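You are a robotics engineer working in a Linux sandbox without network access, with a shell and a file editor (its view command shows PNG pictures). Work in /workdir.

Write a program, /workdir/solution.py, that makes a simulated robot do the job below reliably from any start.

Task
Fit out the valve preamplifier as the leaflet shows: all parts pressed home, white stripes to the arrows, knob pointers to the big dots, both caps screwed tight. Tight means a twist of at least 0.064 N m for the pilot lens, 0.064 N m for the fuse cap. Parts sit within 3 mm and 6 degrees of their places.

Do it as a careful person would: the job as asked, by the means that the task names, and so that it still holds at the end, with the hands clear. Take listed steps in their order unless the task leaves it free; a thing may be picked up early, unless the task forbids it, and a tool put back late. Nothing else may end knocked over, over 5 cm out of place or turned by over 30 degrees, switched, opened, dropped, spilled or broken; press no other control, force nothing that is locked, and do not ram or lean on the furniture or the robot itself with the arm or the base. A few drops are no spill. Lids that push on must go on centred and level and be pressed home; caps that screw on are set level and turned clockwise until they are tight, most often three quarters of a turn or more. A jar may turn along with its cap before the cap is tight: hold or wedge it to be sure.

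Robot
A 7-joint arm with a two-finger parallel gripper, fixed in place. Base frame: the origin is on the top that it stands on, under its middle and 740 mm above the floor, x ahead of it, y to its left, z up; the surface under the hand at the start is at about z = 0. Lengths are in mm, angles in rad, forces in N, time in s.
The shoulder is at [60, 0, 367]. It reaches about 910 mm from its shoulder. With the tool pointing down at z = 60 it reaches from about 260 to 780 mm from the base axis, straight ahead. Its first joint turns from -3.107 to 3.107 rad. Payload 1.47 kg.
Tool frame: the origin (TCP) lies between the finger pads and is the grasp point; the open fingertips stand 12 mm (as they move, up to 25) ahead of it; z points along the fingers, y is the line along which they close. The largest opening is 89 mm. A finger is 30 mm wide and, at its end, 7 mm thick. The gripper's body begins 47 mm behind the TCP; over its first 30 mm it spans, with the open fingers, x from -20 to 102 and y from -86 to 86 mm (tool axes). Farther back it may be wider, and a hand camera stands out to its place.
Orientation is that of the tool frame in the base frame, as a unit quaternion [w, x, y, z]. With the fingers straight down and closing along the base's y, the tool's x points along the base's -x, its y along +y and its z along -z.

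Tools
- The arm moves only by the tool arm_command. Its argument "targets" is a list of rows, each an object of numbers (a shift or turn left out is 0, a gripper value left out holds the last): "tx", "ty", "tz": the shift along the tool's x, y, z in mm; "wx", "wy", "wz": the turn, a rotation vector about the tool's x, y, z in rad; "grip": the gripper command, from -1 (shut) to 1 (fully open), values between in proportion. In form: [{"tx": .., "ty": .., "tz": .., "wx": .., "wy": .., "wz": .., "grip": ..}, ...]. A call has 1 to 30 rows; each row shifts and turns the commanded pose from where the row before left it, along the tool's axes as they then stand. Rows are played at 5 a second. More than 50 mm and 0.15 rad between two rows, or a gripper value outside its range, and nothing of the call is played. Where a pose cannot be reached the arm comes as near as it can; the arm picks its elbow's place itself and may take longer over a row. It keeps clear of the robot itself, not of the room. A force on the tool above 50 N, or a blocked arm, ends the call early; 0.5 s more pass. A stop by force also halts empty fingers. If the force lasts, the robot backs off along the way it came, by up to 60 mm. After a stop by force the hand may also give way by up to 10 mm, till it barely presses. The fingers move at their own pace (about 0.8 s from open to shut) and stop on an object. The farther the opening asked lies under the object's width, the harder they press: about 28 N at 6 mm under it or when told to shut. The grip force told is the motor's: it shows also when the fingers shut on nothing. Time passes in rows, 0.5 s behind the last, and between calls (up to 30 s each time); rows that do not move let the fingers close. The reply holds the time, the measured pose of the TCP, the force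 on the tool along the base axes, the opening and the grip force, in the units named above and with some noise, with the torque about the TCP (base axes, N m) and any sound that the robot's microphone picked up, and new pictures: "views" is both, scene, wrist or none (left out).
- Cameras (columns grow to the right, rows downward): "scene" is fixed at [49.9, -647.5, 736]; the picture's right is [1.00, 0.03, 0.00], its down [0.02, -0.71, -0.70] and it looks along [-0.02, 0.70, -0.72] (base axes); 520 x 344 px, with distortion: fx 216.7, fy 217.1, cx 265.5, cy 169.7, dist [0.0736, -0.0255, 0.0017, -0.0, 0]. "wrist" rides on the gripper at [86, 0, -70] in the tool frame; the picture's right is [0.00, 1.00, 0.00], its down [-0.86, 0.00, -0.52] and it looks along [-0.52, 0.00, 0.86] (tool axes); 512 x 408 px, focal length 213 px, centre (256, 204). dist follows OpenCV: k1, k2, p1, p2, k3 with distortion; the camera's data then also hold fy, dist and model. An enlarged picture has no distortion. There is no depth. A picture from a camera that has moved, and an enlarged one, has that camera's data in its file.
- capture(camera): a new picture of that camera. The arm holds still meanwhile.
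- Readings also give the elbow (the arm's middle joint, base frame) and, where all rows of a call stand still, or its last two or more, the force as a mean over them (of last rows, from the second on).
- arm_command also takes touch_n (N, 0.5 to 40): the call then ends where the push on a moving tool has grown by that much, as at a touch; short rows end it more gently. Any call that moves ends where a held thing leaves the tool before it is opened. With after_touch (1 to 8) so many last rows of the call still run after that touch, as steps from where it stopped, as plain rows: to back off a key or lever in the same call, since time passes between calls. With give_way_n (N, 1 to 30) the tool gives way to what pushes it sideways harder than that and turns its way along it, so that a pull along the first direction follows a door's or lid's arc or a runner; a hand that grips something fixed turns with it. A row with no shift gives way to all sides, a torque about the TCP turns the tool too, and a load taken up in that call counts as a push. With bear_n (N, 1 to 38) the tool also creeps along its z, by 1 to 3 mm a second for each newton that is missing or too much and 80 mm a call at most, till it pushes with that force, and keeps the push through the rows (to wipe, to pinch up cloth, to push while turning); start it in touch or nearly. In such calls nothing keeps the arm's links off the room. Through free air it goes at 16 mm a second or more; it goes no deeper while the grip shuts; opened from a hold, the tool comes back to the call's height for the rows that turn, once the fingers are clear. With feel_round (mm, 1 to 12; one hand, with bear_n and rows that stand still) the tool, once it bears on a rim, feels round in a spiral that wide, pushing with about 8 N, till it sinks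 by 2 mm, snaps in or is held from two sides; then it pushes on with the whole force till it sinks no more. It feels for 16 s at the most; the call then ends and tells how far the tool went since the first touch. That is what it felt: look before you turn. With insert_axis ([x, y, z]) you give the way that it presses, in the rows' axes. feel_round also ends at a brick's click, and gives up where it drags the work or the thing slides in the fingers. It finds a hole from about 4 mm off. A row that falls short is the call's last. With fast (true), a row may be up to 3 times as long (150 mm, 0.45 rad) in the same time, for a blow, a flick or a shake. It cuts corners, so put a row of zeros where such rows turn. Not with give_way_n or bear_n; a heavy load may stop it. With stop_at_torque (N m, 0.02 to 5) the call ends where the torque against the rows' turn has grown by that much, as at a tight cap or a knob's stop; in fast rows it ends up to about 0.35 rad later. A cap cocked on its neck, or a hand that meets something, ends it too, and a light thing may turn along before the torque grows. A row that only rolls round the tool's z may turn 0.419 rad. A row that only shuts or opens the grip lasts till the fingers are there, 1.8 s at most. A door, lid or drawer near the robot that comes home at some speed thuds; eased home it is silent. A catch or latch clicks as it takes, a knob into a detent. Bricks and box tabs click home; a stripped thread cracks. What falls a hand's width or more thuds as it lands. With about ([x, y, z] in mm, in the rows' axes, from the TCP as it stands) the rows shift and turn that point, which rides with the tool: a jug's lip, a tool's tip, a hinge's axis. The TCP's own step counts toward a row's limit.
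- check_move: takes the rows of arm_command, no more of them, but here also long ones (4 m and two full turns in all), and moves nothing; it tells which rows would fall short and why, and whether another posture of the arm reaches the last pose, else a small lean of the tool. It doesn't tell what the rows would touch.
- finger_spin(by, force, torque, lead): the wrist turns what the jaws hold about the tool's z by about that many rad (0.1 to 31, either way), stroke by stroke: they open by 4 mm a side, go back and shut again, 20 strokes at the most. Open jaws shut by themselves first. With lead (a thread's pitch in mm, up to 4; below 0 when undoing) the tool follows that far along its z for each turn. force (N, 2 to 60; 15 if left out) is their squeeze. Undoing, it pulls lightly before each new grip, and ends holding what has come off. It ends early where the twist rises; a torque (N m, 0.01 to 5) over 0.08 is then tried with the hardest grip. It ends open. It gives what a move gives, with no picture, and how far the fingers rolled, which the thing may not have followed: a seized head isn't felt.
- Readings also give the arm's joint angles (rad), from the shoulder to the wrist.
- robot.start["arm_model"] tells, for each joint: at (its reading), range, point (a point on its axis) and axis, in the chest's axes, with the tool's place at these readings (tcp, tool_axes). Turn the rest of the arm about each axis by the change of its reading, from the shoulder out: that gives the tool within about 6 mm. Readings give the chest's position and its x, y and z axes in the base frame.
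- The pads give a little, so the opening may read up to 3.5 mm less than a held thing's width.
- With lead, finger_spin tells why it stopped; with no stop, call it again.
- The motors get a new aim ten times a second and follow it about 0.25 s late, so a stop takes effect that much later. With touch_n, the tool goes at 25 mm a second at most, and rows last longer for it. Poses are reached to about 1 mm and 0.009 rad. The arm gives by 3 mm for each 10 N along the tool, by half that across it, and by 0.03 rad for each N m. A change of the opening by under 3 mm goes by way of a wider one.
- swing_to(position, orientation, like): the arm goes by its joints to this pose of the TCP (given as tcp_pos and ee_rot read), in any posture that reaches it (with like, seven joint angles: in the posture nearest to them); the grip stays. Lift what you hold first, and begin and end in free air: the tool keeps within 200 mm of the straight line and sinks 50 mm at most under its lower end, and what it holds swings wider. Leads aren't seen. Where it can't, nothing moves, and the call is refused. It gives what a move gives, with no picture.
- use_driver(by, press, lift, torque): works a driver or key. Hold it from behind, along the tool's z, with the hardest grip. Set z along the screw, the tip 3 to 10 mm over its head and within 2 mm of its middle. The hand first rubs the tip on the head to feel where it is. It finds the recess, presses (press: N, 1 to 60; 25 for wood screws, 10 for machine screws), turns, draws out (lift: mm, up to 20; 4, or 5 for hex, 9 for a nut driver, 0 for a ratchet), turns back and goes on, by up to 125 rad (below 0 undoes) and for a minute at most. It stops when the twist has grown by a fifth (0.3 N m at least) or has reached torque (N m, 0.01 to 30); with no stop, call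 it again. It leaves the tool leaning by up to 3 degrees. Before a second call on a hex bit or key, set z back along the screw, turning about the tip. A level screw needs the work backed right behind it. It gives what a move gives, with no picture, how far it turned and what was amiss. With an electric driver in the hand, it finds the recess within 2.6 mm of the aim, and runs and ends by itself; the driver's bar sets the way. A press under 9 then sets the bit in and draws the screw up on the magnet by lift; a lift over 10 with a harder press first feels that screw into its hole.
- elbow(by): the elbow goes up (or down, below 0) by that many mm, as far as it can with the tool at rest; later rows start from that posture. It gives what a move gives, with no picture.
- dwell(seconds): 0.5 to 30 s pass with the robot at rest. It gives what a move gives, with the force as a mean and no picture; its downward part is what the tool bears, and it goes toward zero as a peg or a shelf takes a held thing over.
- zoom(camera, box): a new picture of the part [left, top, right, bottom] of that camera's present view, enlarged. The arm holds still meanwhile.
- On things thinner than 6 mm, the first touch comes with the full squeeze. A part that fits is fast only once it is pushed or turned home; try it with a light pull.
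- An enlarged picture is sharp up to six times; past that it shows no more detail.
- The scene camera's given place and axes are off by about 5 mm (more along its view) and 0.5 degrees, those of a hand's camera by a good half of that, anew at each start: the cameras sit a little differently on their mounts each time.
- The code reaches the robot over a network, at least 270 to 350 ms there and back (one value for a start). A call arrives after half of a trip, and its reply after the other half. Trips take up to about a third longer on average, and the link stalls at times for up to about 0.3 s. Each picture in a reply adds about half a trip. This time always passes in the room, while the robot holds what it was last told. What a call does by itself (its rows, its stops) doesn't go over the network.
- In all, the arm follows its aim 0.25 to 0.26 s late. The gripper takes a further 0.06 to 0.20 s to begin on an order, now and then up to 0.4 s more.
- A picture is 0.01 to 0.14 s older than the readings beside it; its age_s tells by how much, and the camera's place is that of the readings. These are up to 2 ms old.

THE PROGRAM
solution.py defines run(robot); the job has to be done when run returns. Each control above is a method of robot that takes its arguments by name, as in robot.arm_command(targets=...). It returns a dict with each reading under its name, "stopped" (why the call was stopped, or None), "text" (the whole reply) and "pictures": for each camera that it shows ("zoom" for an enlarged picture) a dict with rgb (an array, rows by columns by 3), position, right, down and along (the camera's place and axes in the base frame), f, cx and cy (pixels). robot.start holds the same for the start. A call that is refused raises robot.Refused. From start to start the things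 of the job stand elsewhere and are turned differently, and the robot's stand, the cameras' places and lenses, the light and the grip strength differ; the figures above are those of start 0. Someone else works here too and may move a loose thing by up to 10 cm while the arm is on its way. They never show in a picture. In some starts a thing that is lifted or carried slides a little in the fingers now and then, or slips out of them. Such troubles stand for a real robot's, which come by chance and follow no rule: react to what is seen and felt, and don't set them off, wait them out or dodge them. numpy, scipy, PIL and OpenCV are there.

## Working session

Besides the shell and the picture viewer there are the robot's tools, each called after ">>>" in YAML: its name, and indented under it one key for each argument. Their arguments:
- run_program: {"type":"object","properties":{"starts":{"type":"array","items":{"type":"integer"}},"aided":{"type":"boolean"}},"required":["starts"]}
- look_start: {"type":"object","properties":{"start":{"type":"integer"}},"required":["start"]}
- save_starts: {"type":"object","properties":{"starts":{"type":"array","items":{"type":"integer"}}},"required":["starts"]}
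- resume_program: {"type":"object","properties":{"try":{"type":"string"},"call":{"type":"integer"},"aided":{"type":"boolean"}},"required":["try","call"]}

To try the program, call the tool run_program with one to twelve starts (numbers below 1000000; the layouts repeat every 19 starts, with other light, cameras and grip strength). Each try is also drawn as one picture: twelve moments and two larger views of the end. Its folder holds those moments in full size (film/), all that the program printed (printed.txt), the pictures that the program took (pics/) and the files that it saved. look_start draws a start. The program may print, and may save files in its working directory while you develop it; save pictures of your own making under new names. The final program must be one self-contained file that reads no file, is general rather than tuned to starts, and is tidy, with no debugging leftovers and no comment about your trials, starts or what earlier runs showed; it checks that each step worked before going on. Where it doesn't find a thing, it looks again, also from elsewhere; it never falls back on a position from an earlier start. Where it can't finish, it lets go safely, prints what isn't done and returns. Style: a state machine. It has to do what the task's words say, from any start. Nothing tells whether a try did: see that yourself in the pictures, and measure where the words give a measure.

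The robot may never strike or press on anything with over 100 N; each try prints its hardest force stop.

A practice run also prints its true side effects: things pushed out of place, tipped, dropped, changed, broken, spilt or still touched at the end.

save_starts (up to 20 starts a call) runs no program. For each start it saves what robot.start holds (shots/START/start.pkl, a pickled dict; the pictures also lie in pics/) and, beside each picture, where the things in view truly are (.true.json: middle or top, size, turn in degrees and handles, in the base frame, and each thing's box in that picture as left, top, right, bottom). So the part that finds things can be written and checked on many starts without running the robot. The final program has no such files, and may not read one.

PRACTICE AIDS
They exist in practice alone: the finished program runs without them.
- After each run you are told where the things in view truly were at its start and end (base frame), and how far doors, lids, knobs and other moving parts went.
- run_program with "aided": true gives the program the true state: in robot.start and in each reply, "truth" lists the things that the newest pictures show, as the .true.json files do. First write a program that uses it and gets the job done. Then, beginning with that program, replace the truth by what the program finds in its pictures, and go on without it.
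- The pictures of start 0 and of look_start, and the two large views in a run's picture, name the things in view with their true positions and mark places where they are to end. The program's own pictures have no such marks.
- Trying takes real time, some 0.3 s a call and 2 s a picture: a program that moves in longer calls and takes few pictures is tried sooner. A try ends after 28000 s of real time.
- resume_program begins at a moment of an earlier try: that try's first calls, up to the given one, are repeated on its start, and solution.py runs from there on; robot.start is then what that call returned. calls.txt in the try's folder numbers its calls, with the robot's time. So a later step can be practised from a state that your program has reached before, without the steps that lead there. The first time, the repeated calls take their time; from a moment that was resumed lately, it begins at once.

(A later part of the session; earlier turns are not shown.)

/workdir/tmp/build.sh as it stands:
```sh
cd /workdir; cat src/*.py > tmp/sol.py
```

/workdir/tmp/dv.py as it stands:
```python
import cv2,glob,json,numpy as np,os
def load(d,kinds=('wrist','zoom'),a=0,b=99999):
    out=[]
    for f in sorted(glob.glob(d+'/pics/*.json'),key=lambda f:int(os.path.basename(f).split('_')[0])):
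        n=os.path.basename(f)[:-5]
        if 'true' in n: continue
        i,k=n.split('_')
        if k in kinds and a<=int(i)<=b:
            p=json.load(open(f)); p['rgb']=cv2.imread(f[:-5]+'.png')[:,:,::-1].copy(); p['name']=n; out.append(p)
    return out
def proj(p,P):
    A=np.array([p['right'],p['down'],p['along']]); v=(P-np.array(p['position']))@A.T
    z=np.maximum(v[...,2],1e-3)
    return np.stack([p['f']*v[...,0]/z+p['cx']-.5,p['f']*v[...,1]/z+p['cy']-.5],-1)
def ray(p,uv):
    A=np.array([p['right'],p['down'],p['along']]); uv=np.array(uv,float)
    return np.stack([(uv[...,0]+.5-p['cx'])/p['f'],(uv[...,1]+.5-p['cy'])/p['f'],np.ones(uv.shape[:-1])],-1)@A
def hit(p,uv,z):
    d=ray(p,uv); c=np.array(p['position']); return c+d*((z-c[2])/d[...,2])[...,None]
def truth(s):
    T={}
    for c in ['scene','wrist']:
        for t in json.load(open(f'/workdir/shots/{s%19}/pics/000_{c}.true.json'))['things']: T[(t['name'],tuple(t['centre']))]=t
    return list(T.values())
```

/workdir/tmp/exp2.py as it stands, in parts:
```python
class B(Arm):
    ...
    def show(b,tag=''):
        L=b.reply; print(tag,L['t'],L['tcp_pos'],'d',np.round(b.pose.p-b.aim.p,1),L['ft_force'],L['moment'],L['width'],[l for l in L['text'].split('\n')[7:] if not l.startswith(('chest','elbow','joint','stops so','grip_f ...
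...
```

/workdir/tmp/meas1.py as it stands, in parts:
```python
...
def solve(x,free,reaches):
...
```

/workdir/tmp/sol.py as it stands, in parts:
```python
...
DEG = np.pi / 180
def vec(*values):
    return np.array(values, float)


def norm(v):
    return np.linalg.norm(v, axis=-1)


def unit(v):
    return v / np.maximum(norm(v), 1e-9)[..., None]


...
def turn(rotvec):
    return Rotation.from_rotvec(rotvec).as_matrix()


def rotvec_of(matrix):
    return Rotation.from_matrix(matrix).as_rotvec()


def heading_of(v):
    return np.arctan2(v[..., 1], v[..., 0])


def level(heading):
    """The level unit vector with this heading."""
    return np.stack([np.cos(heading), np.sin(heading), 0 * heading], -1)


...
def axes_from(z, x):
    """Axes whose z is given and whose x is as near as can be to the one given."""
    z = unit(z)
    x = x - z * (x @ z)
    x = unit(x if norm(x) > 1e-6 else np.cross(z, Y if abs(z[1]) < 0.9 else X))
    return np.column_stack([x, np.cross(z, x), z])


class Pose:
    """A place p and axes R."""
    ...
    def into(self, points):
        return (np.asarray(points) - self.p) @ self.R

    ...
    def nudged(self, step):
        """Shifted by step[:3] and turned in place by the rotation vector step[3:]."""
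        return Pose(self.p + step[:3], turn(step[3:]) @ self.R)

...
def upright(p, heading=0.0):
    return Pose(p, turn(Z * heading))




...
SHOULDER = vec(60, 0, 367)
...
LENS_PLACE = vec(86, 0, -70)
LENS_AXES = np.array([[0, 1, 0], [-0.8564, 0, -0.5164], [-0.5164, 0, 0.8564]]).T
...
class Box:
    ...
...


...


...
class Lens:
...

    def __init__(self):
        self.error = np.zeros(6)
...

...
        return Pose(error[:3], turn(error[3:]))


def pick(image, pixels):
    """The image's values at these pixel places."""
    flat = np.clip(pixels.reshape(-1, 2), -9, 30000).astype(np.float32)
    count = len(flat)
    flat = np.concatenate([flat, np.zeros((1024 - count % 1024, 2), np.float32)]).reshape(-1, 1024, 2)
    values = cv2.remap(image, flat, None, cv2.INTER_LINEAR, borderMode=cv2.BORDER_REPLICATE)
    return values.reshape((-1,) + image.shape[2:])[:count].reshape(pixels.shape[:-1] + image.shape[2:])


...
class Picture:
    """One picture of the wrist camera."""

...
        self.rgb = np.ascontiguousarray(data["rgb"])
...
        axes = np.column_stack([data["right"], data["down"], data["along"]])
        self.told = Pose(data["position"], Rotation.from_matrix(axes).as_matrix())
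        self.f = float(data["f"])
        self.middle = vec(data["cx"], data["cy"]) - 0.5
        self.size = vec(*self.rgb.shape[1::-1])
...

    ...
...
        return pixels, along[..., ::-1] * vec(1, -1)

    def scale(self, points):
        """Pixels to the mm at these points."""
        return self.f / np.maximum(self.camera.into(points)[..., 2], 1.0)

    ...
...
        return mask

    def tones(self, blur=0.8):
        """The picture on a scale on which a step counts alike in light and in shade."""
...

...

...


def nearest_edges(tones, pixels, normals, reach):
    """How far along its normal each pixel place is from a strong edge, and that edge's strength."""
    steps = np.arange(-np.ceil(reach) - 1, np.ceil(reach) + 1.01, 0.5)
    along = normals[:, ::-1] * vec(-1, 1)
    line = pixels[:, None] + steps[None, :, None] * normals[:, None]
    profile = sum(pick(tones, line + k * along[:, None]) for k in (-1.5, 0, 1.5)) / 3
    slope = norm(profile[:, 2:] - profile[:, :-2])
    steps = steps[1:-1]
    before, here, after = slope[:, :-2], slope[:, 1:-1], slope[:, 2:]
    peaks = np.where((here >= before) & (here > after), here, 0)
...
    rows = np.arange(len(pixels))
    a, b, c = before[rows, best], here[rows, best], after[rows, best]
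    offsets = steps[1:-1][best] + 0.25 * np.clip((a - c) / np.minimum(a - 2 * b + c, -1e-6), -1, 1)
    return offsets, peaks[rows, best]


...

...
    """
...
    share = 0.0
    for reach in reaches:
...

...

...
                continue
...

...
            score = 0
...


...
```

View /workdir/tmp/a.png

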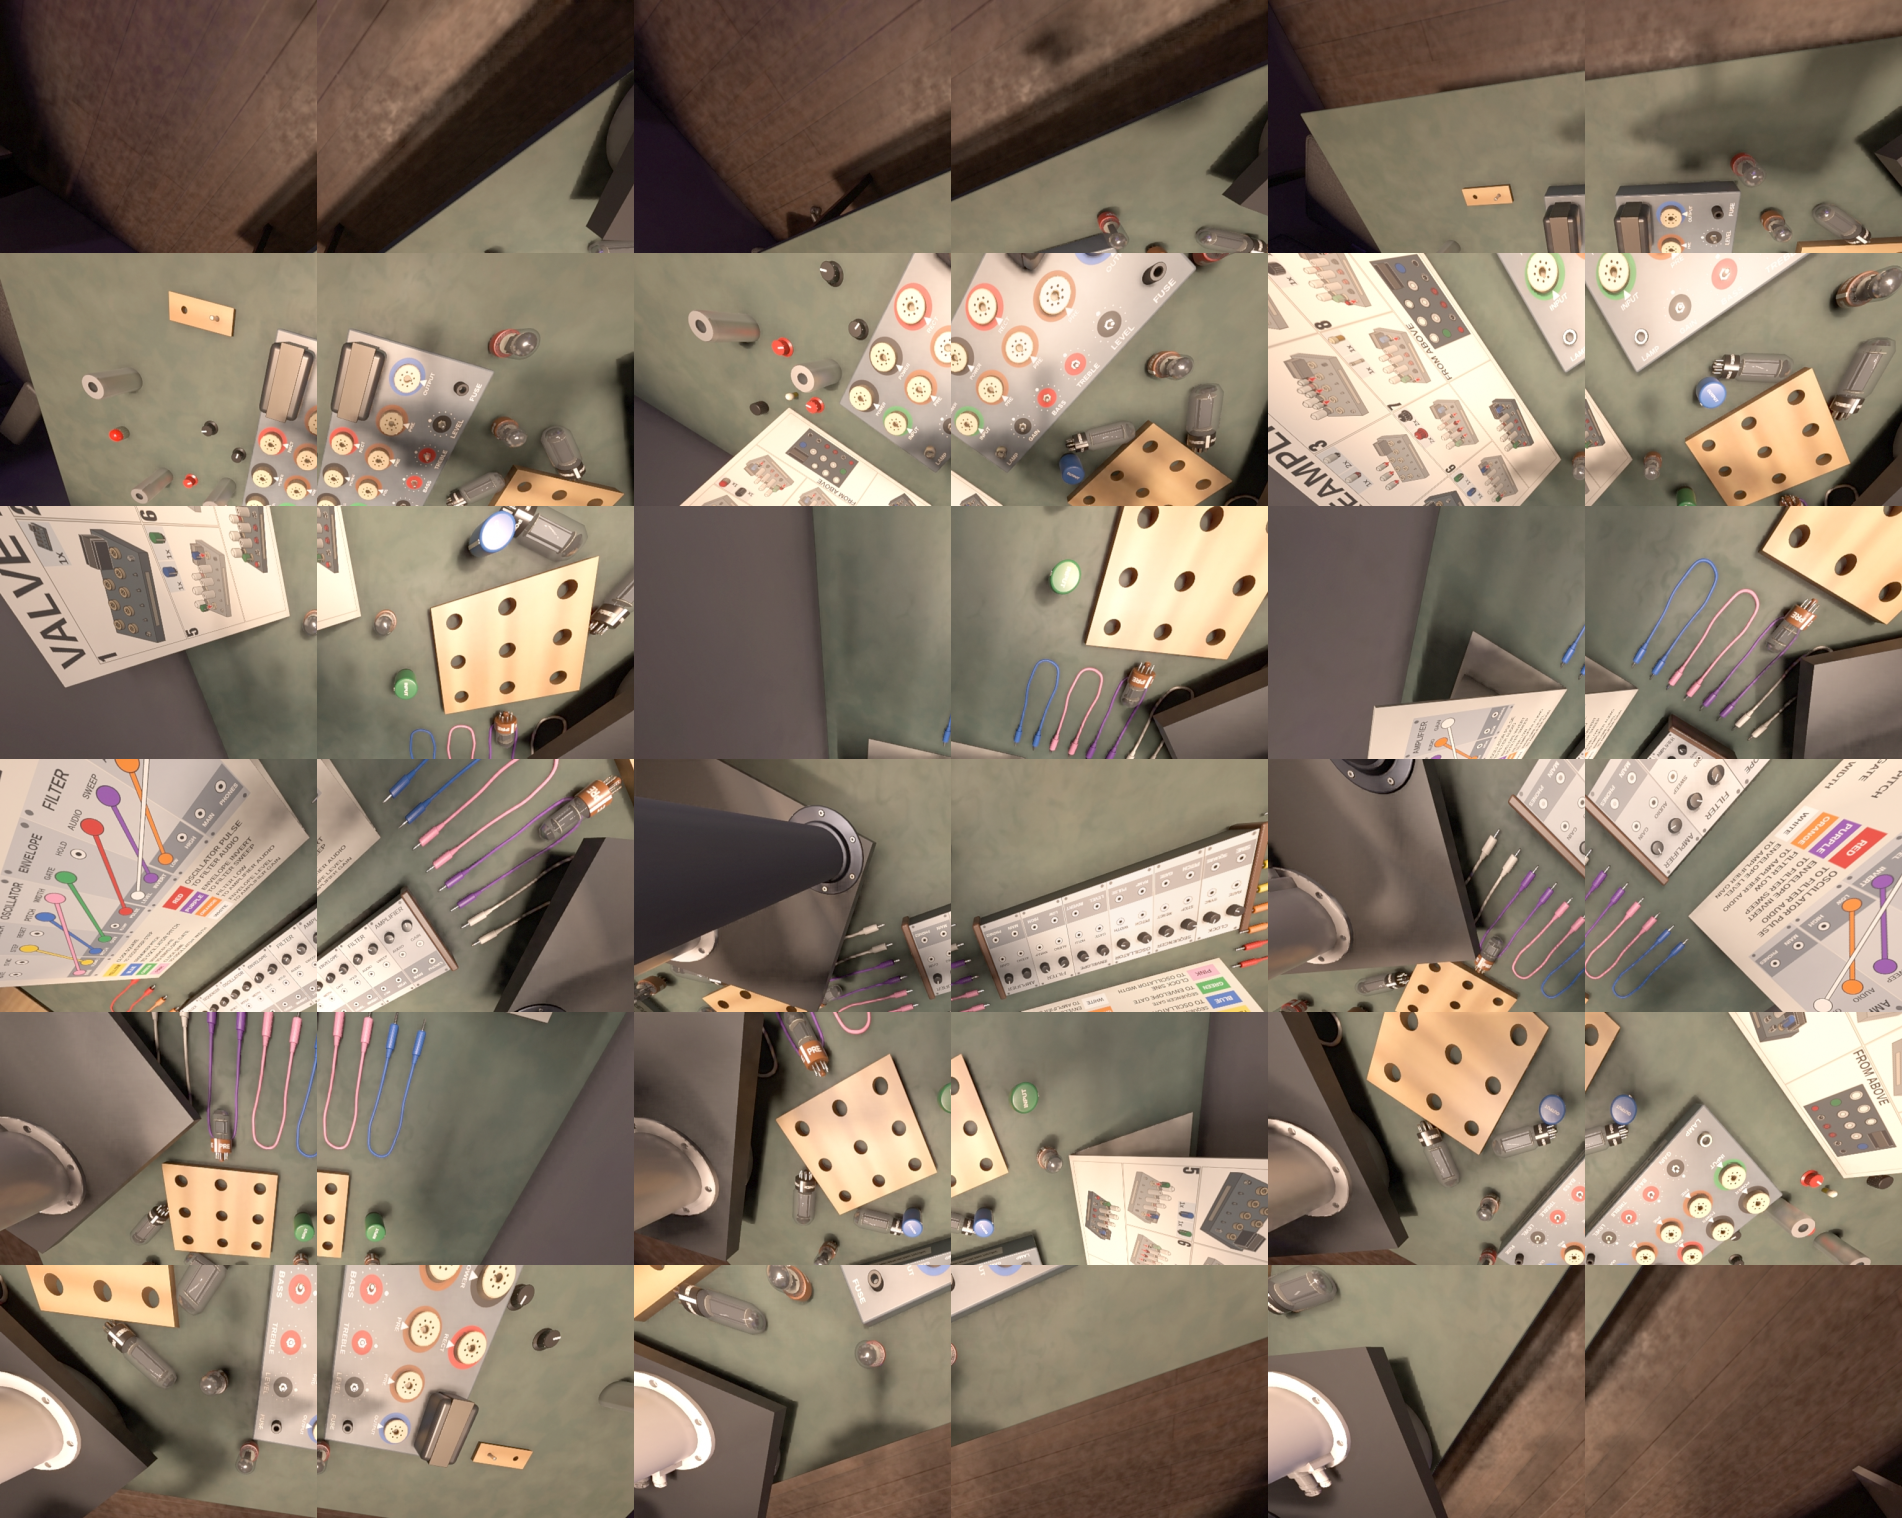

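```bash
cd /workdir && cat > src/15_solids.py <<'E'


# -------------------------------------------------------------------- solids

class Box:
    def __init__(self, low, high, pose=Pose()):
        self.half = np.abs(np.subtract(high, low)) / 2
        self.pose = pose @ Pose(np.add(low, high) / 2)
        self.bound = norm(self.half)

    def distance(self, points):
        over = np.abs(self.pose.into(points)) - self.half
        return norm(np.maximum(over, 0)) + np.minimum(over.max(-1), 0)

    def hides(self, points, eye):
        start = self.pose.into(points)
        way = self.pose.into(eye) - start + 1e-9
        a, b = (-self.half - start) / way, (self.half - start) / way
        return np.maximum(np.minimum(a, b).max(-1), 0.004) < np.minimum(np.maximum(a, b).min(-1), 1)

    def skin(self, spacing):
        """Points all over its faces."""
        lines = [np.linspace(-h, h, int(np.ceil(2 * h / spacing)) + 1) for h in self.half]
        grid = np.stack(np.meshgrid(*lines), -1).reshape(-1, 3)
        return self.pose.out(grid[np.any(np.abs(grid) > self.half - 1e-6, -1)])


class Cylinder:
    def __init__(self, radius, low, high, pose=Pose()):
        self.radius, self.half = radius, (high - low) / 2
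        self.pose = pose @ Pose(Z * (low + high) / 2)
        self.bound = np.hypot(radius, self.half)

    def distance(self, points):
        local = self.pose.into(points)
        out, up = np.hypot(local[..., 0], local[..., 1]) - self.radius, np.abs(local[..., 2]) - self.half
        return np.hypot(np.maximum(out, 0), np.maximum(up, 0)) + np.minimum(np.maximum(out, up), 0)

    def hides(self, points, eye):
        start = self.pose.into(points)
        way = self.pose.into(eye) - start + 1e-9
        a, b = (-self.half - start[..., 2]) / way[..., 2], (self.half - start[..., 2]) / way[..., 2]
        first, last = np.maximum(np.minimum(a, b), 0.004), np.minimum(np.maximum(a, b), 1)
        start, way = start[..., :2], way[..., :2]
        nearest = np.clip(-np.sum(start * way, -1) / np.sum(way * way, -1), first, last)
        return (first < last) & (norm(start + nearest[..., None] * way) < self.radius - 0.3)

    def skin(self, spacing):
        around = level(np.linspace(0, 2 * np.pi, int(2 * np.pi * self.radius / spacing) + 4, endpoint=False))
        heights = np.linspace(-self.half, self.half, int(2 * self.half / spacing) + 2)
        return self.pose.out((self.radius * around + heights[:, None, None] * Z).reshape(-1, 3))


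def hidden(points, eye, solids):
    found = np.zeros(points.shape[:-1], bool)
    for solid in solids:
        found |= solid.hides(points, eye)
    return found


def fingertip(opening):
    """How far the fingertips stand ahead of the TCP."""
    return np.sqrt(55 ** 2 - (opening / 2 - 9) ** 2) - 29.9


def finger_solids(opening):
    tip, gap = fingertip(opening), opening / 2
    pieces = [(16, 0, 7, 0, 39), (8, 7, 14, 8, 45), (14, 0, 18, 39, 56), (12, 0, 32, 52, 70), (7, 15, 48, 61, 92)]
    return [Box((-wide, side * (gap + inner), tip - back), (wide, side * (gap + outer), tip - front))
            for wide, inner, outer, front, back in pieces for side in (-1, 1)]


PALM = Box((-26, -50, -80), (26, 50, -44))
HAND_BODY = [PALM, Box((-34, -51, -150), (34, 51, -80)), Box((-56, -17, -120), (-33, 17, -77)),
             Box((-13, -13, -13), (13, 13, 13), Pose((90, 0, -78), LENS_AXES)),
             Box((34, -6, -126), (80, 6, -84)), Cylinder(50, -300, -150)]
E
cat > src/20_vision.py <<'E'


# ------------------------------------------------------------------ pictures

class Lens:
    """How the wrist camera really sits on its mount, and the tint that it gives the table."""

    def __init__(self):
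        self.error = np.zeros(6)
        self.table_tint = vec(-0.05, -0.25)

    def pose(self, step=0.0):
        error = self.error + step
        return Pose(error[:3], turn(error[3:]))


def pick(image, pixels):
    """The image's values at these pixel places."""
    flat = np.clip(pixels.reshape(-1, 2), -9, 30000).astype(np.float32)
    count = len(flat)
    flat = np.concatenate([flat, np.zeros((1024 - count % 1024, 2), np.float32)]).reshape(-1, 1024, 2)
    values = cv2.remap(image, flat, None, cv2.INTER_LINEAR, borderMode=cv2.BORDER_REPLICATE)
    return values.reshape((-1,) + image.shape[2:])[:count].reshape(pixels.shape[:-1] + image.shape[2:])


def blurred(image, sigma):
    return cv2.GaussianBlur(image, (0, 0), sigma)


class Picture:
    """One picture of the wrist camera."""

    def __init__(self, data, lens, opening):
        self.rgb = np.ascontiguousarray(data["rgb"])
        self.lens = lens
        axes = np.column_stack([data["right"], data["down"], data["along"]])
        self.told = Pose(data["position"], Rotation.from_matrix(axes).as_matrix())
        self.f = float(data["f"])
        self.middle = vec(data["cx"], data["cy"]) - 0.5
        self.size = vec(*self.rgb.shape[1::-1])
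        self.opening = opening

    @property
    def camera(self):
        return self.told @ self.lens.pose()

    def flatten(self, local):
        return self.f * local[..., :2] / np.maximum(local[..., 2:], 1e-3) + self.middle

    def project(self, points):
        return self.flatten(self.camera.into(points))

    def normals(self, points, tangents):
        """Where these edge points show, and the edges' normals in the picture."""
        pixels = self.project(points)
        along = unit(self.project(points + 0.05 * tangents) - pixels)
        return pixels, along[..., ::-1] * vec(1, -1)

    def scale(self, points):
        """Pixels to the mm at these points."""
        return self.f / np.maximum(self.camera.into(points)[..., 2], 1.0)

    def inside(self, pixels, margin=1.0):
        return np.all((pixels >= margin) & (pixels <= self.size - 1 - margin), -1)

    def free(self):
        """1 where the hand leaves the view free, 0 where it does not and along the border."""
        mask = np.zeros(self.rgb.shape[:2], np.float32)
        mask[2:-2, 2:-2] = 1
        camera = Pose(LENS_PLACE, LENS_AXES) @ self.lens.pose()
        for solid in finger_solids(self.opening) + [PALM]:
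            corners = camera.into(solid.skin(999))
            corners = np.clip(self.flatten(corners[corners[:, 2] > 5]), -9999, 9999)
            cv2.fillConvexPoly(mask, cv2.convexHull(np.round(corners).astype(np.int32)), 0)
        return mask

    def tones(self, blur=0.8):
        """The picture on a scale on which a step counts alike in light and in shade."""
        return blurred(np.log(self.rgb.astype(np.float32) + 12), blur)

    def edges(self, spread):
        """Sharp edges as vectors of twice their normal's angle, spread over so many pixels."""
        tones = self.tones()
        tones -= blurred(tones, 4)
        dx, dy = (cv2.Sobel(tones, cv2.CV_32F, *order, scale=1 / 8) for order in ((1, 0), (0, 1)))
        thin = cv2.Canny((1000 * dx).astype(np.int16), (1000 * dy).astype(np.int16), 8, 14, L2gradient=True) > 0
        xx, xy, yy = (cv2.transform(product, np.ones((1, 3))) for product in (dx * dx, dx * dy, dy * dy))
        weight = thin * self.free() / (xx + yy + 0.04 ** 2)
        field = blurred(cv2.merge([(xx - yy) * weight, 2 * xy * weight]), spread) * np.float32(2.5 * spread)
        return field / np.maximum(np.hypot(field[..., :1], field[..., 1:]), 1)

    def tints(self):
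        """Red and blue against green, counted from the table's tint, and brightness against the surroundings."""
        red, green, blue = cv2.split(blurred(np.log(self.rgb.astype(np.float32) + 4), 0.7))
        light = (red + green + blue) / 3
        around = cv2.medianBlur(cv2.resize(40 * light, (64, 51), interpolation=cv2.INTER_AREA).astype(np.uint8), 21)
        around = cv2.resize(around.astype(np.float32) / 40, light.shape[::-1])
        table_red, table_blue = self.lens.table_tint.astype(np.float32)
        return cv2.merge([red - green - table_red, blue - green - table_blue, light - around])


def nearest_edges(tones, pixels, normals, reach):
    """How far along its normal each pixel place is from a strong edge, and that edge's strength."""
    steps = np.arange(-np.ceil(reach) - 1, np.ceil(reach) + 1.01, 0.5)
    along = normals[:, ::-1] * vec(-1, 1)
    line = pixels[:, None] + steps[None, :, None] * normals[:, None]
    profile = sum(pick(tones, line + k * along[:, None]) for k in (-1.5, 0, 1.5)) / 3
    slope = norm(profile[:, 2:] - profile[:, :-2])
    steps = steps[1:-1]
    before, here, after = slope[:, :-2], slope[:, 1:-1], slope[:, 2:]
    peaks = np.where((here >= before) & (here > after), here, 0)
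    best = np.argmax(np.sqrt(np.minimum(peaks, 0.25)) * np.exp(-0.5 * (1.5 * steps[1:-1] / reach) ** 2), 1)
    rows = np.arange(len(pixels))
    a, b, c = before[rows, best], here[rows, best], after[rows, best]
    offsets = steps[1:-1][best] + 0.25 * np.clip((a - c) / np.minimum(a - 2 * b + c, -1e-6), -1, 1)
    return offsets, peaks[rows, best]


def fit(edges_of, pose, pictures, slack, reaches, screens=(), calibrate=False):
    """Lays a model's edges on those in the pictures.

    edges_of(eye) gives points and tangents in the model's frame; slack tells how far each of the six
    parts of the pose may be off; reaches, how many mm to search in each round. It gives the pose and
    the share of the edges that met one in a picture. With calibrate, the camera's mount is fitted too.
    """
    start, lens = pose, pictures[0].lens
    slack = np.r_[slack, (8, 8, 8, 0.01, 0.01, 0.01) if calibrate else np.zeros(6)] + 1e-7
    views = [(picture, picture.tones(), picture.free()) for picture in pictures]
    share = 0.0
    for reach in reaches:
        slopes, misses, weights, widths = [], [], [], []
        for picture, tones, free in views:
            camera = picture.camera
            points, tangents = edges_of(pose.into(camera.p))
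            points, tangents = pose.out(points), tangents @ pose.R.T
            pixels, normals = picture.normals(points, tangents)
            seen = (pick(free, pixels) > 0.99) & ~hidden(points, camera.p, screens)
            if seen.sum() < 6:
                continue
            points, pixels, normals = points[seen], pixels[seen], normals[seen]
            scale = np.median(picture.scale(points))
            width = max(reach * scale, 2.0)
            offsets, strengths = nearest_edges(tones, pixels, normals, width)
            local = camera.into(points)
            pull = np.c_[normals, -np.sum(normals * local[:, :2], 1) / local[:, 2]] * picture.f / local[:, 2:]
            push = pull @ camera.R.T
            slopes.append(np.c_[push, np.cross(points - pose.p, push), -pull, -np.cross(local, pull)])
            misses.append(offsets)
            weights.append(strengths ** 2 / (strengths ** 2 + 0.05 ** 2) / (0.5 + (0.3 * scale) ** 2))
            widths.append(np.c_[np.full(len(offsets), width), strengths])
        if not slopes:
            return pose, 0.0
        slopes, misses, weights, widths = map(np.concatenate, (slopes, misses, weights, widths))
        drift = np.r_[pose.p - start.p, rotvec_of(pose.R @ start.R.T), lens.error if calibrate else np.zeros(6)]
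        step = np.zeros(12)
        for _ in range(5):
            trust = 0.1 * weights / (1 + (3 * (misses - slopes @ step) / widths[:, 0]) ** 2) ** 2
            step = np.linalg.solve(slopes.T @ (trust[:, None] * slopes) + np.diag(slack ** -2.0),
                                   slopes.T @ (trust * misses) - drift / slack ** 2)
        pose = pose.nudged(step[:6])
        lens.error = lens.error + step[6:] * calibrate
        share = np.mean((np.abs(misses - slopes @ step) < widths[:, 0] / 2) & (widths[:, 1] > 0.04))
    return pose, share
E
cat > src/25_fixtures.py <<'E'


# ------------------------------------------------------ chassis and the blocks

def circle(x, y, z, radius, spacing=3.0):
    angles = np.linspace(0, 2 * np.pi, max(int(2 * np.pi * radius / spacing), 10), endpoint=False)
    return np.c_[vec(x, y, z) + radius * level(angles), level(angles + np.pi / 2)]


def rectangle(half_x, half_y, z, spacing=5.0):
    corners = [vec(sx * half_x, sy * half_y, z) for sx, sy in ((1, 1), (-1, 1), (-1, -1), (1, -1), (1, 1))]
    sides = []
    for a, b in zip(corners, corners[1:]):
        points = np.linspace(a, b, int(norm(b - a) / spacing) + 2)[1:-1]
        sides.append(np.c_[points, unit(b - a) + 0 * points])
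    return np.concatenate(sides)


DECK, SOCKET_TOP = 55.0, 69.5
SOCKETS = [(-128, 69), (-60, 69), (8, 69), (-128, 5), (-64, 5), (0, 5), (64, 5), (128, 5)]
SHAFTS = [(-81, -67), (-27, -67), (27, -67), (81, -67)]
LAMP, FUSE_HOLDER = (-135, -67), (135, -67)

CHASSIS_MARKS = np.concatenate(
    [circle(x, y, z, radius) for x, y in SOCKETS for z, radius in ((SOCKET_TOP, 17.4), (SOCKET_TOP, 4.2), (DECK, 24.45))]
    + [circle(x, y, DECK, 13.4) for x, y in SHAFTS])
CHASSIS_OUTLINE = rectangle(165, 100, DECK)
BLOCK_HOLES = [(60.0 * i, 68.3 * j) for i in (-1, 0, 1) for j in (-1, 0, 1)]
BLOCK_MARKS = np.concatenate([circle(x, y, 20, 11.2) for x, y in BLOCK_HOLES] + [rectangle(87, 98, 20)])
HOLDER_MARKS = np.concatenate([circle(26, 0, 12, 3.6), circle(-26, 0, 12, 5), rectangle(50, 18, 12, 3.0)])


def chassis_solids(pose):
    def post(place, radius, top):
        return Cylinder(radius, DECK, top, pose @ Pose((*place, 0)))

    return ([Box((-165, -100, 0), (165, 100, DECK), pose), Box((62, 36, DECK), (162, 98, 111), pose),
             post(LAMP, 9, 69), post(FUSE_HOLDER, 8, 75)]
            + [post(place, 17.4, SOCKET_TOP) for place in SOCKETS] + [post(place, 3, 70) for place in SHAFTS])


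def marks_of(marks):
    return lambda eye: (marks[:, :3], marks[:, 3:])


class Chart:
    """A square of the table seen from above, in cells."""

    def __init__(self, middle, half, cell):
        self.cell = cell
        self.corner = vec(middle[0] - half, middle[1] - half, 0)
        line = np.arange(0, 2 * half, cell)
        self.points = self.corner + np.stack(np.meshgrid(line, line, [0]), -1)[:, :, 0]

    def edges(self, pictures, z):
        """The edges on the plane at this height, as most of the pictures show them."""
        total, count = np.zeros(self.points.shape[:2], complex), np.full(self.points.shape[:2], 0.7)
        for picture in pictures:
            pixels = picture.project(self.points + Z * z)
            seen = pick(picture.free(), pixels) > 0.99
            if not seen.any():
                continue
            points, camera = self.points[seen] + Z * z, picture.camera
            spread = max(0.9 * self.cell * np.median(picture.scale(points)), 1.0)
            found = pick(picture.edges(spread), pixels[seen]) @ np.array([1, 1j])
            normal, local = np.exp(0.5j * np.angle(found)), camera.into(points)
            across = np.c_[normal.real, normal.imag, -(normal.real * local[:, 0] + normal.imag * local[:, 1]) / local[:, 2]]
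            total[seen] += np.abs(found) * np.exp(2j * heading_of(across @ camera.R.T))
            count[seen] += 1
        return total / count

    def best_match(self, pictures, marks, headings, allowed=1.0):
        """Where level marks agree best with the pictures: the pose, and a score of up to 1."""
        layers = [(marks[marks[:, 2] == z], self.edges(pictures, z)) for z in np.unique(marks[:, 2])]
        layers = [(some, cv2.merge([found.real.astype(np.float32), found.imag.astype(np.float32)])) for some, found in layers]
        half = int(norm(marks[:, :2]).max() / self.cell) + 1
        best = (-1.0, None)
        for heading in headings:
            score = 0
            for some, found in layers:
                column, row = np.round(upright(0 * Z, heading).out(some[:, :3])[:, :2] / self.cell).astype(int).T + half
                angles = 2 * (heading_of(some[:, 3:]) + heading)
                stencil = np.zeros((2 * half + 1, 2 * half + 1, 2), np.float32)
                np.add.at(stencil, (row, column), -np.c_[np.cos(angles), np.sin(angles)] / len(marks))
                score = score + sum(cv2.filter2D(found[..., k], -1, stencil[..., k], borderType=cv2.BORDER_CONSTANT) for k in (0, 1))
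            score = score * allowed
            place = np.unravel_index(np.argmax(score), score.shape)
            best = max(best, (score[place], upright(self.points[place], heading)), key=lambda found: found[0])
        return best[::-1]


ON_TABLE = vec(15, 15, 0, 0, 0, 0.2)
E
cat > tmp/ds.py <<'E'
import sys; sys.path.insert(0,'/workdir/tmp')
from dv import load, truth
from sol import *
import pickle,glob,time,os
np.set_printoptions(precision=2,suppress=True,legacy='1.25',linewidth=200)
def rundir(s): return glob.glob(f'/workdir/runs/01[34]_start{s}')[0]
def survey(s,cal=True):
    L=Lens(); f=f'/workdir/tmp/cal{s}.pk'
    if cal and os.path.exists(f): L.__dict__.update(pickle.load(open(f,'rb')))
    return [Picture(p,L,88.8) for p in load(rundir(s),('zoom',))]
def things(s):
    T={}
    for t in truth(s)+pickle.load(open(rundir(s)+'/truth.pk','rb')): T[(t['name'],tuple(np.round(np.array(t['centre'])/1)))]=t
    out=[]
    for t in T.values():
        if not any(o['name']==t['name'] and norm(np.subtract(o['centre'],t['centre']))<8 for o in out): out.append(t)
    return out
def chassis_true(s):
    t=[t for t in things(s) if 'chassis' in t['name']][0]; return upright([*t['centre'][:2],0],t['yaw']*DEG)
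def gam(i,g=.6): return np.ascontiguousarray((255*(i[:,:,::-1]/255.)**g).astype(np.uint8))
E
cat > tmp/t1.py <<'E'
from ds import *
for s in range(19,38):
    P=survey(s,False); T=chassis_true(s); t0=time.time()
    ch=Chart(SHOULDER+X*200,720,5.0)
    pose,sc=ch.best_match(P,np.concatenate([CHASSIS_MARKS,CHASSIS_OUTLINE]),np.arange(0,360,4)*DEG); t1=time.time()
    g0=pose.gap(T)
    V=[p for p in P if p.inside(p.project(pose.out(CHASSIS_MARKS[:,:3]))).mean()>0.25]
    for re in ((9,7,5),(3,2,1.5,1)):
        pose,share=fit(marks_of(CHASSIS_MARKS),pose,V,ON_TABLE,re,chassis_solids(pose),True)
    print(s,'%.2f'%sc,np.array(g0),len(V),pose.p-T.p,'%.2f'%(pose.gap(T)[1]/DEG),'%.2f'%share,P[0].lens.error*[1,1,1,1e3,1e3,1e3],'%.1f %.1f'%(t1-t0,time.time()-t1))
    pickle.dump(P[0].lens.__dict__,open(f'tmp/cal{s}.pk','wb'))
E
sh tmp/build.sh; python3 tmp/t1.py
```

```text
19 0.69 [2.83 0.02] 9 [-1.17 -0.22 -0.  ] 0.51 0.93 [ 0.31  0.82 -7.06 -0.66 -2.47  1.43] 9.6 0.8
20 0.65 [0.   0.03] 7 [ 0.99  0.41 -0.  ] 0.00 0.93 [-1.42  0.16  0.35 -1.33 -3.29 -5.11] 9.2 0.7
21 0.73 [0. 0.] 9 [ 1.21 -0.03 -0.  ] 0.26 0.93 [ 0.7   1.41 -0.1  -2.83  0.7  -1.15] 9.0 1.0
22 0.69 [2.83 0.  ] 6 [-0.39 -0.09 -0.  ] 0.02 0.92 [-1.49 -0.04  0.1   4.32  3.53 -1.64] 8.3 0.5
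23 0.70 [0.   0.03] 6 [ 0.02  0.24 -0.  ] 0.04 0.96 [ 1.21 -1.08  2.76 -1.83 -0.26  1.58] 8.8 0.7
24 0.70 [0. 0.] 6 [-0.06 -1.22 -0.  ] 0.06 0.93 [ 0.29  1.07  7.77  3.4  -1.16  4.13] 8.1 0.7
25 0.67 [3.61 0.02] 8 [0.41 0.47 0.  ] 0.36 0.92 [ 1.94 -1.12  7.25  1.5  -5.26 -1.17] 7.8 0.8
26 0.70 [1.41 0.03] 7 [ 0.79 -0.25 -0.  ] 0.42 0.94 [-0.87 -0.71 -4.16  0.51 -2.22  0.52] 8.8 0.5
27 0.69 [2.24 0.02] 6 [ 0.25 -0.7   0.  ] 0.22 0.95 [-0.29  0.36 -3.56  4.29  2.93 -4.59] 8.3 0.6
28 0.75 [2. 0.] 9 [-0.54 -0.89 -0.  ] 0.08 0.95 [-1.46  0.38  2.18  3.63  6.77 -5.57] 8.6 0.9
29 0.74 [2.24 0.02] 9 [ 0.64  0.44 -0.  ] 0.25 0.93 [-0.91  0.71 -2.3  -0.84 -2.99  1.89] 9.1 0.7
30 0.68 [2.83 0.02] 10 [ 1.22 -0.27 -0.  ] 0.41 0.94 [ 1.39 -2.26 -0.38  2.19  0.51  4.29] 9.9 0.7
31 0.68 [0.   0.03] 8 [ 0.75  0.03 -0.  ] 0.02 0.94 [ 1.02  4.32 -6.35  7.04  1.42 -4.31] 7.6 0.9
32 0.69 [0.   0.03] 8 [ 0.47  0.04 -0.  ] 0.10 0.94 [ 1.15 -0.56  3.18 -0.82  2.55 -5.02] 10.2 0.7
33 0.68 [0.   0.03] 7 [ 0.66  0.17 -0.  ] 0.06 0.95 [ 0.13  3.5   0.35  1.71  5.7  -1.83] 7.6 0.7
34 0.73 [0. 0.] 6 [ 0.08 -0.94  0.  ] 0.06 0.95 [-0.06  1.88 -5.13  5.64 -5.6   0.62] 8.9 0.7
35 0.71 [1.   0.02] 10 [ 1.63 -0.14 -0.  ] 0.03 0.91 [ 1.19  2.1  -0.71  5.25 -1.14  0.46] 8.2 1.0
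36 0.68 [3.61 0.02] 9 [2.05 3.39 0.  ] 0.18 0.62 [ 0.42 -2.33  2.48 -1.25  1.85 -0.19] 8.7 0.9
37 0.74 [2. 0.] 9 [ 1.22  0.34 -0.  ] 0.17 0.95 [-0.42 -0.79  3.52 -2.57  3.96  4.28] 8.8 0.9
```

```bash
cd /workdir && cat > src/30_parts.py <<'E'


# --------------------------------------------------------------------- parts

class Shape:
    """A body of revolution round z, with its foot at z = 0.

    outline lists (radius, height) from foot to top, creases the sharp rings, paints the stretches
    of surface (from, to, colour); core is the radius that blocks the view where the outline is glass.
    """

    def __init__(self, outline, creases, paints, core=99.0):
        self.outline = np.array(outline, float)
        self.creases, self.paints = creases, paints
        self.radius, self.height = self.outline.max(0)
        radii, heights = self.outline.T
        self.core = heights + 1e-4 * np.arange(len(heights)), np.where(heights > 34, np.minimum(radii, core), radii)
        self.stencils = {}

    def visible(self, points, eye):
        path = points[:, None] + np.geomspace(0.7, 110, 24)[:, None] * unit(eye - points)[:, None]
        return np.all(norm(path[..., :2]) > np.interp(path[..., 2], *self.core, left=0, right=0) - 0.35, 1)

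    def edges(self, eye, spacing=1.6):
        """Points and tangents of the edges that show from this place."""
        off, side = norm(eye[:2]) + 1e-6, heading_of(eye)
        starts, ends = self.outline[:-1], self.outline[1:]
        normals = unit(ends - starts)[:, ::-1] * vec(1, -1)
        found = []

        def facing(normal, radius, height, angles):
            return normal[0] * (off * np.cos(angles) - radius) + normal[1] * (eye[2] - height) > 0

        def ring(radius, height, keep=None):
            angles = np.linspace(-np.pi, np.pi, int(2 * np.pi * radius / spacing) + 4, endpoint=False)
            angles = side + (angles if keep is None else angles[keep(angles)])
            found.append(np.c_[radius * level(angles) + height * Z, level(angles + np.pi / 2)])

        for (radius, height), end, normal in zip(starts, ends, normals):
            cosine = (radius * normal[0] - normal[1] * (eye[2] - height)) / (normal[0] * off + 1e-9)
            if abs(cosine) < 1:
                count = int(norm(end - (radius, height)) / spacing * off / norm(eye - height * Z)) + 1
                line = (radius, height) + np.outer((np.arange(count) + 0.5) / count, end - (radius, height))
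                for way in level(side + np.arccos(cosine) * vec(-1, 1)):
                    tangent = -normal[1] * way + normal[0] * Z
                    found.append(np.c_[np.outer(line[:, 0], way) + np.outer(line[:, 1], Z), np.tile(tangent, (count, 1))])
        for (radius, height), below, above in zip(starts[1:], normals, normals[1:]):
            if (radius, height) not in self.creases:
                ring(radius, height, lambda a: facing(below, radius, height, a) != facing(above, radius, height, a))
        for radius, height in self.creases:
            ring(radius, height)
        found = np.concatenate(found)
        found = found[self.visible(found[:, :3], eye)]
        return found[:, :3], found[:, 3:]

    def patches(self, eye, count):
        """For each paint, points on it that face this place; none where it does not show."""
        shares, angles = (np.arange(160) * 0.618) % 1, np.linspace(0, 2 * np.pi, 160)
        found = []
        for start, end, _ in self.paints:
            way = np.subtract(end, start)
            radius, height = (start + np.outer(0.15 + 0.7 * shares, way)).T
            points = radius[:, None] * level(angles) + height[:, None] * Z
            normals = unit(way[1] * level(angles) - way[0] * Z)
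            points = points[(np.sum(normals * unit(eye - points), 1) > 0.3) & self.visible(points, eye)]
            found.append(points[np.linspace(0, len(points) - 1, count).astype(int)] if len(points) > 12 else None)
        return found

    def stencil(self, slant, distance, count):
        """Edges and paints in fixed numbers, as seen from this angle to the axis."""
        key = slant, distance, count
        if key not in self.stencils:
            eye = self.height / 2 * Z + distance * vec(np.sin(slant), 0, np.cos(slant))
            points, tangents = self.edges(eye)
            some = np.linspace(0, len(points) - 1, count).astype(int)
            patches = self.patches(eye, count // 6)
            self.stencils[key] = (np.concatenate([points[some], points[some] + 0.3 * tangents[some]]
                                                 + [patch for patch in patches if patch is not None]).astype(np.float32),
                                  [paint[2] for paint, patch in zip(self.paints, patches) if patch is not None])
        return self.stencils[key]


def valve(base, glass, micas, colour):
    top = glass[-1][1]
    return Shape([(0, 13.5), (base, 13.5), (base, 34)] + glass,
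                 [(base, 13.5), (base, 34)] + [(11.3, height) for height in micas],
                 [((base, 13.5), (base, 34), colour), ((11, micas[0]), (11, micas[1]), "smoke"),
                  ((11, top - 8), (0, top - 2), "smoke")], core=11.0)


def transformer(colour):
    return Shape([(0, 13.5), (16, 13.5), (16, 25), (17.4, 25), (17.4, 68.8), (16.2, 70), (0, 70)],
                 [(16, 13.5), (17.4, 25), (17, 69.6)],
                 [((17.4, 25), (17.4, 69), colour), ((16, 70), (0, 70), colour), ((16, 13.5), (16, 25), "black")])


def knob(colour):
    return Shape([(0, 0), (14.4, 0), (14.4, 1.2), (11, 2.8), (10.6, 19.5), (9.8, 20.3), (0, 20.3)],
                 [(14.4, 1.2), (10.2, 20)],
                 [((14.4, 1.3), (11, 2.9), colour), ((11, 3), (10.6, 19.5), colour), ((9.8, 20.3), (0, 20.3), colour)])


SHAPES = {
    "power valve": valve(16, [(15, 34), (18.4, 41), (18.4, 93), (13.5, 102), (7, 105.3), (0, 106)], (41.5, 90), "black"),
    "rectifier": valve(15.8, [(14, 34), (14, 83), (12.2, 88), (7, 92), (0, 93)], (41, 77), "red"),
    "pre valve": valve(15.8, [(14, 34), (14, 67), (12.2, 72), (7, 76), (0, 77)], (40.6, 61), "brown"),
    "shield": Shape([(0, 0), (19.7, 0), (19.7, 84.5), (17.7, 86.3), (0, 86.3)], [(19.7, 0), (17.7, 86.3), (7.9, 86.3)],
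                    [((17.7, 86.3), (7.9, 86.3), "steel"), ((7.9, 86.3), (0, 86.3), "smoke")]),
    "input transformer": transformer("green"),
    "output transformer": transformer("blue"),
    "black knob": knob("black"),
    "red knob": knob("red"),
    "bulb": Shape([(0, 0), (4.5, 0), (4.5, 13.5), (5.5, 19), (5.5, 23), (3.6, 26.8), (0, 28)], [(4.5, 0), (4.5, 13.5)],
                  [((4.5, 0), (4.5, 13.5), "brass"), ((5.5, 15), (5.5, 24), "cream"), ((5.5, 24), (0, 28), "cream")]),
    "fuse": Shape([(0, 0), (3, 0), (3, 32), (0, 32)], [(3, 0), (3, 32)], [((3, 12), (3, 32), "steel")]),
    "lens": Shape([(0, 0), (12.6, 0), (12.6, 17.5), (12.2, 17.5), (12.2, 24), (10, 28.3), (5.5, 31.2), (0, 32)],
                  [(12.6, 0), (12.4, 17.5)], [((12.2, 18), (12.2, 24), "red"), ((12.2, 24.5), (0, 32), "red")]),
    "fuse cap": Shape([(0, 0), (11.6, 0), (11.6, 22.8), (10.4, 24), (0, 24)], [(11.6, 0), (10.4, 24)],
                      [((11.6, 0), (11.6, 22), "black"), ((10.4, 24), (0, 24), "black")]),
}
E
cat >> tmp/ds.py <<'E'
NAMES={'tall glass valve':['power valve'],'rectifier glass valve':['rectifier'],'short glass valve':['pre valve'],'valve shield':['shield'],'input transformer':['input transformer'],'output transformer':['output transformer'],'pointer knob':['black knob','red knob'],'pilot bulb':['bulb'],'cartridge fuse':['fuse'],'pilot lens':['lens'],'fuse cap':['fuse cap']}
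E
cat > tmp/t2.py <<'E'
from ds import *
for s in range(19,38):
    for t in things(s):
        if t.get('tilt',0)>3: print(s,t['name'],t['centre'],t['yaw'],t['tilt'],t['foot_top_z'],{k:v for k,v in t.items() if k not in('name','centre','yaw','tilt','foot_top_z','box','size')})
E
sh tmp/build.sh; python3 tmp/t2.py | grep -v "tall.* 90 \[0.0, 3"
```

```text
19 short glass valve [801.0, 371.0, 15.0] -37.0 93 [-8.0, 39.0] {}
19 short glass valve [491.0, 317.0, 15.0] 47.0 93 [-5.0, 36.0] {}
19 tall glass valve [854.0, 274.0, 19.0] 178.0 90 [-6.0, 43.0] {}
19 tall glass valve [795.0, 200.0, 18.0] 0.0 90 [-8.0, 44.0] {}
19 input transformer [741.0, 426.0, 18.0] -50.0 90 [-6.0, 41.0] {}
24 tall glass valve [636.0, -484.0, 18.0] 33.0 90 [-8.0, 44.0] {}
24 rectifier glass valve [726.0, -490.0, 16.0] -108.0 90 [-3.0, 34.0] {}
25 tall glass valve [370.0, 734.0, 20.0] -36.0 84 [-6.0, 45.0] {}
26 tall glass valve [284.0, 753.0, 18.0] 82.0 90 [-7.0, 43.0] {}
27 short glass valve [167.0, 209.0, 18.0] 54.0 98 [-8.0, 44.0] {}
30 tall glass valve [112.0, 514.0, 18.0] -76.0 90 [-7.0, 43.0] {}
31 tall glass valve [194.0, 635.0, 21.0] 24.0 94 [-2.0, 45.0] {}
32 tall glass valve [119.0, 627.0, 18.0] -104.0 90 [-3.0, 39.0] {}
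34 output transformer [594.0, -426.0, 18.0] -3.0 90 [-3.0, 38.0] {}
36 short glass valve [341.0, 567.0, 24.0] -160.0 68 [-11.0, 59.0] {}
36 tall glass valve [267.0, 560.0, 18.0] -90.0 90 [-7.0, 43.0] {}
37 short glass valve [800.0, 306.0, 19.0] -48.0 100 [-9.0, 47.0] {}
37 rectifier glass valve [804.0, 195.0, 16.0] 45.0 90 [-3.0, 34.0] {}
```

```bash
cd /workdir && cat >> src/25_fixtures.py <<'E'


def measure_table_tint(pictures, chassis):
    """Sets the table's tint to the commonest one round the chassis."""
    points = chassis.out(np.concatenate([rectangle(165 + out, 100 + out, 0) for out in (40, 80, 120, 160)])[:, :3])
    tints = np.concatenate([pick(picture.tints(), picture.project(points))[picture.inside(picture.project(points))]
                            for picture in pictures])[:, :2]
    tint = np.median(tints, 0)
    for width in (0.2, 0.1, 0.1):
        tint = np.average(tints, 0, np.exp(-0.5 * (norm(tints - tint) / width) ** 2))
    pictures[0].lens.table_tint = pictures[0].lens.table_tint + tint
E
cat > tmp/t3.py <<'E'
from ds import *
from collections import defaultdict
D=defaultdict(list)
for s in range(19,38):
    P=survey(s,False); T=chassis_true(s)
    V=[p for p in P if p.inside(p.project(T.out(CHASSIS_MARKS[:,:3]))).mean()>0.25]
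    for re in ((9,7,5),(3,2,1.5,1)): pose,share=fit(marks_of(CHASSIS_MARKS),T,V,vec(.3,.3,0,0,0,.005),re,chassis_solids(T),True)
    measure_table_tint(V,pose); print(s,'%.2f'%share,P[0].lens.table_tint,end=' | ')
    pickle.dump(P[0].lens.__dict__,open(f'tmp/cal{s}.pk','wb'))
    for p in P:
        tn=None
        for t in things(s):
            if t['name'] not in NAMES: continue
            name=NAMES[t['name']][0]; sh=SHAPES[name]
            if t['tilt']==0: q=upright([*t['centre'][:2],t['foot_top_z'][0]])
            elif name=='power valve' and t['foot_top_z'][0]==0: a=level((t['yaw']+90)*DEG); q=Pose(t['centre']-53*a,axes_from(a,Z))
            else: continue
            if not p.inside(p.project(vec(*t['centre'])),30) or hidden(vec(*t['centre']),p.camera.p,chassis_solids(T)): continue
            tn=p.tints() if tn is None else tn
            for i,(pa,pts) in enumerate(zip(sh.paints,sh.patches(q.into(p.camera.p),20))):
                if pts is None: continue
                v=pick(tn,p.project(q.out(pts))); n=name
                if 'knob' in name: n='red knob' if np.median(pick(tn,p.project(q.out(circle(0,0,10,10)[:,:3])))[:,0])>0.6 else 'black knob'
                D[n,i].append(v)
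            ring=pick(tn,p.project(circle(*t['centre'][:2],0,45,20)[:,:3])); D['table',0].append(ring)
        for nm,pts in (('deck',[[x,-35,55] for x in range(-150,150,20)]),('socket',[[x,y+13,69.5] for x,y in SOCKETS])):
            u=p.project(T.out(pts)); 
            if p.inside(u).any(): D[nm,0].append(pick(p.tints() if tn is None else tn,u)[p.inside(u)])
print()
for k in sorted(D):
    v=np.concatenate(D[k]); print('%-22s'%k[0],k[1],len(v),*[np.percentile(v[:,c],[10,25,50,75,90]) for c in range(3)])
pickle.dump(dict(D),open('tmp/tints.pk','wb'))
E
sh tmp/build.sh; python3 tmp/t3.py
```

```text
19 0.93 [ 0.   -0.23] | 20 0.93 [ 0.02 -0.26] | 21 0.93 [ 0.04 -0.23] | 22 0.92 [ 0.06 -0.2 ] | 23 0.96 [-0.   -0.24] | 24 0.92 [ 0.04 -0.24] | 25 0.92 [ 0.06 -0.21] | 26 0.93 [ 0.04 -0.22] | 27 0.95 [ 0.09 -0.25] | 28 0.95 [ 0.03 -0.23] | 29 0.93 [ 0.01 -0.21] | 30 0.93 [ 0.05 -0.22] | 31 0.93 [ 0.02 -0.2 ] | 32 0.94 [ 0.02 -0.23] | 33 0.95 [ 0.02 -0.15] | 34 0.95 [ 0.06 -0.23] | 35 0.89 [ 0.06 -0.21] | 36 0.94 [-0.  -0.2] | 37 0.95 [ 0.01 -0.19] | 
black knob             0 4740 [0.06 0.1  0.14 0.2  0.93] [-0.18 -0.11 -0.05  0.    0.06] [-1.51 -1.18 -0.87 -0.51 -0.19]
black knob             1 2740 [0.04 0.07 0.11 0.16 0.21] [-0.2  -0.15 -0.09 -0.05  0.03] [-2.1  -1.85 -1.61 -1.32 -1.05]
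black knob             2 4740 [-0.02  0.04  0.12  0.16  0.19] [-0.    0.03  0.08  0.13  0.19] [-0.6  -0.33  0.17  0.51  0.66]
bulb                   0 40 [0.1  0.13 0.18 0.22 0.24] [-1.18 -0.92 -0.62 -0.44 -0.33] [-1.09 -0.99 -0.84 -0.71 -0.52]
bulb                   1 40 [0.1  0.13 0.15 0.2  0.23] [-0.28 -0.15 -0.06 -0.03 -0.01] [-0.51 -0.36  0.04  0.26  0.41]
bulb                   2 40 [-0.08 -0.08 -0.05  0.04  0.07] [-0.    0.01  0.05  0.15  0.18] [0.64 0.7  0.78 0.85 0.86]
deck                   0 1708 [0.   0.01 0.03 0.04 0.06] [0.12 0.14 0.15 0.16 0.17] [-0.09  0.02  0.07  0.13  0.22]
fuse                   0 3260 [0.17 0.27 0.33 0.38 0.42] [-0.38 -0.32 -0.24 -0.14 -0.03] [-0.51 -0.3  -0.03  0.18  0.37]
input transformer      0 700 [-0.7  -0.64 -0.52 -0.3  -0.06] [-0.43 -0.41 -0.38 -0.32 -0.17] [-1.05 -0.91 -0.66 -0.53 -0.28]
input transformer      1 940 [-0.66 -0.55 -0.39 -0.14 -0.06] [-0.38 -0.33 -0.22 -0.    0.08] [-0.14  0.08  0.18  0.5   0.69]
input transformer      2 660 [-0.24 -0.12 -0.    0.09  0.22] [-0.33 -0.25 -0.14 -0.08 -0.01] [-1.58 -1.43 -1.24 -0.94 -0.52]
output transformer     0 680 [-0.46 -0.4  -0.32 -0.17 -0.02] [0.4  0.49 0.58 0.66 0.69] [-0.96 -0.75 -0.54 -0.41 -0.23]
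output transformer     1 980 [-0.39 -0.31 -0.18 -0.07 -0.02] [0.29 0.37 0.49 0.59 0.64] [0.18 0.26 0.36 0.53 0.68]
output transformer     2 660 [-0.15 -0.09 -0.03  0.05  0.3 ] [-0.15 -0.03  0.05  0.2   0.32] [-1.59 -1.41 -1.22 -1.01 -0.75]
power valve            0 1680 [-0.01  0.03  0.1   0.17  0.27] [-0.15 -0.03  0.04  0.13  0.19] [-1.04 -0.77 -0.21  0.43  0.7 ]
power valve            1 1680 [0.04 0.06 0.07 0.08 0.1 ] [0.06 0.09 0.1  0.12 0.13] [-0.24 -0.11  0.01  0.14  0.3 ]
pre valve              0 2100 [0.18 0.27 0.42 0.52 0.57] [-0.43 -0.36 -0.25 -0.12 -0.  ] [-1.01 -0.83 -0.68 -0.41 -0.03]
rectifier              0 660 [0.37 0.53 0.79 1.02 1.21] [-0.16 -0.12 -0.08 -0.02  0.04] [-1.03 -0.89 -0.68 -0.36 -0.01]
red knob               0 3020 [0.67 0.87 1.09 1.28 1.41] [-0.2  -0.13 -0.08 -0.03  0.02] [-0.89 -0.59 -0.35 -0.17 -0.03]
red knob               1 2140 [1.06 1.23 1.4  1.54 1.69] [-0.4  -0.32 -0.24 -0.17 -0.1 ] [-1.62 -1.43 -1.17 -0.93 -0.71]
red knob               2 3020 [0.22 0.41 0.69 0.98 1.18] [-0.05  0.    0.05  0.11  0.15] [-0.07  0.08  0.22  0.41  0.58]
shield                 0 5600 [-0.05 -0.03 -0.01  0.08  0.11] [0.08 0.1  0.17 0.22 0.23] [0.45 0.58 0.73 0.93 1.07]
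shield                 1 5600 [0.07 0.09 0.12 0.15 0.2 ] [-0.03  0.03  0.07  0.1   0.12] [-1.02 -0.68 -0.34 -0.06  0.16]
socket                 0 762 [-0.05 -0.03 -0.01  0.1   0.18] [-0.1  -0.04  0.04  0.15  0.21] [0.2  0.29 0.4  0.54 0.65]
table                  0 16786 [-0.04 -0.02 -0.    0.02  0.08] [-0.04 -0.02 -0.01  0.01  0.05] [-0.31 -0.08  0.02  0.08  0.21]
```

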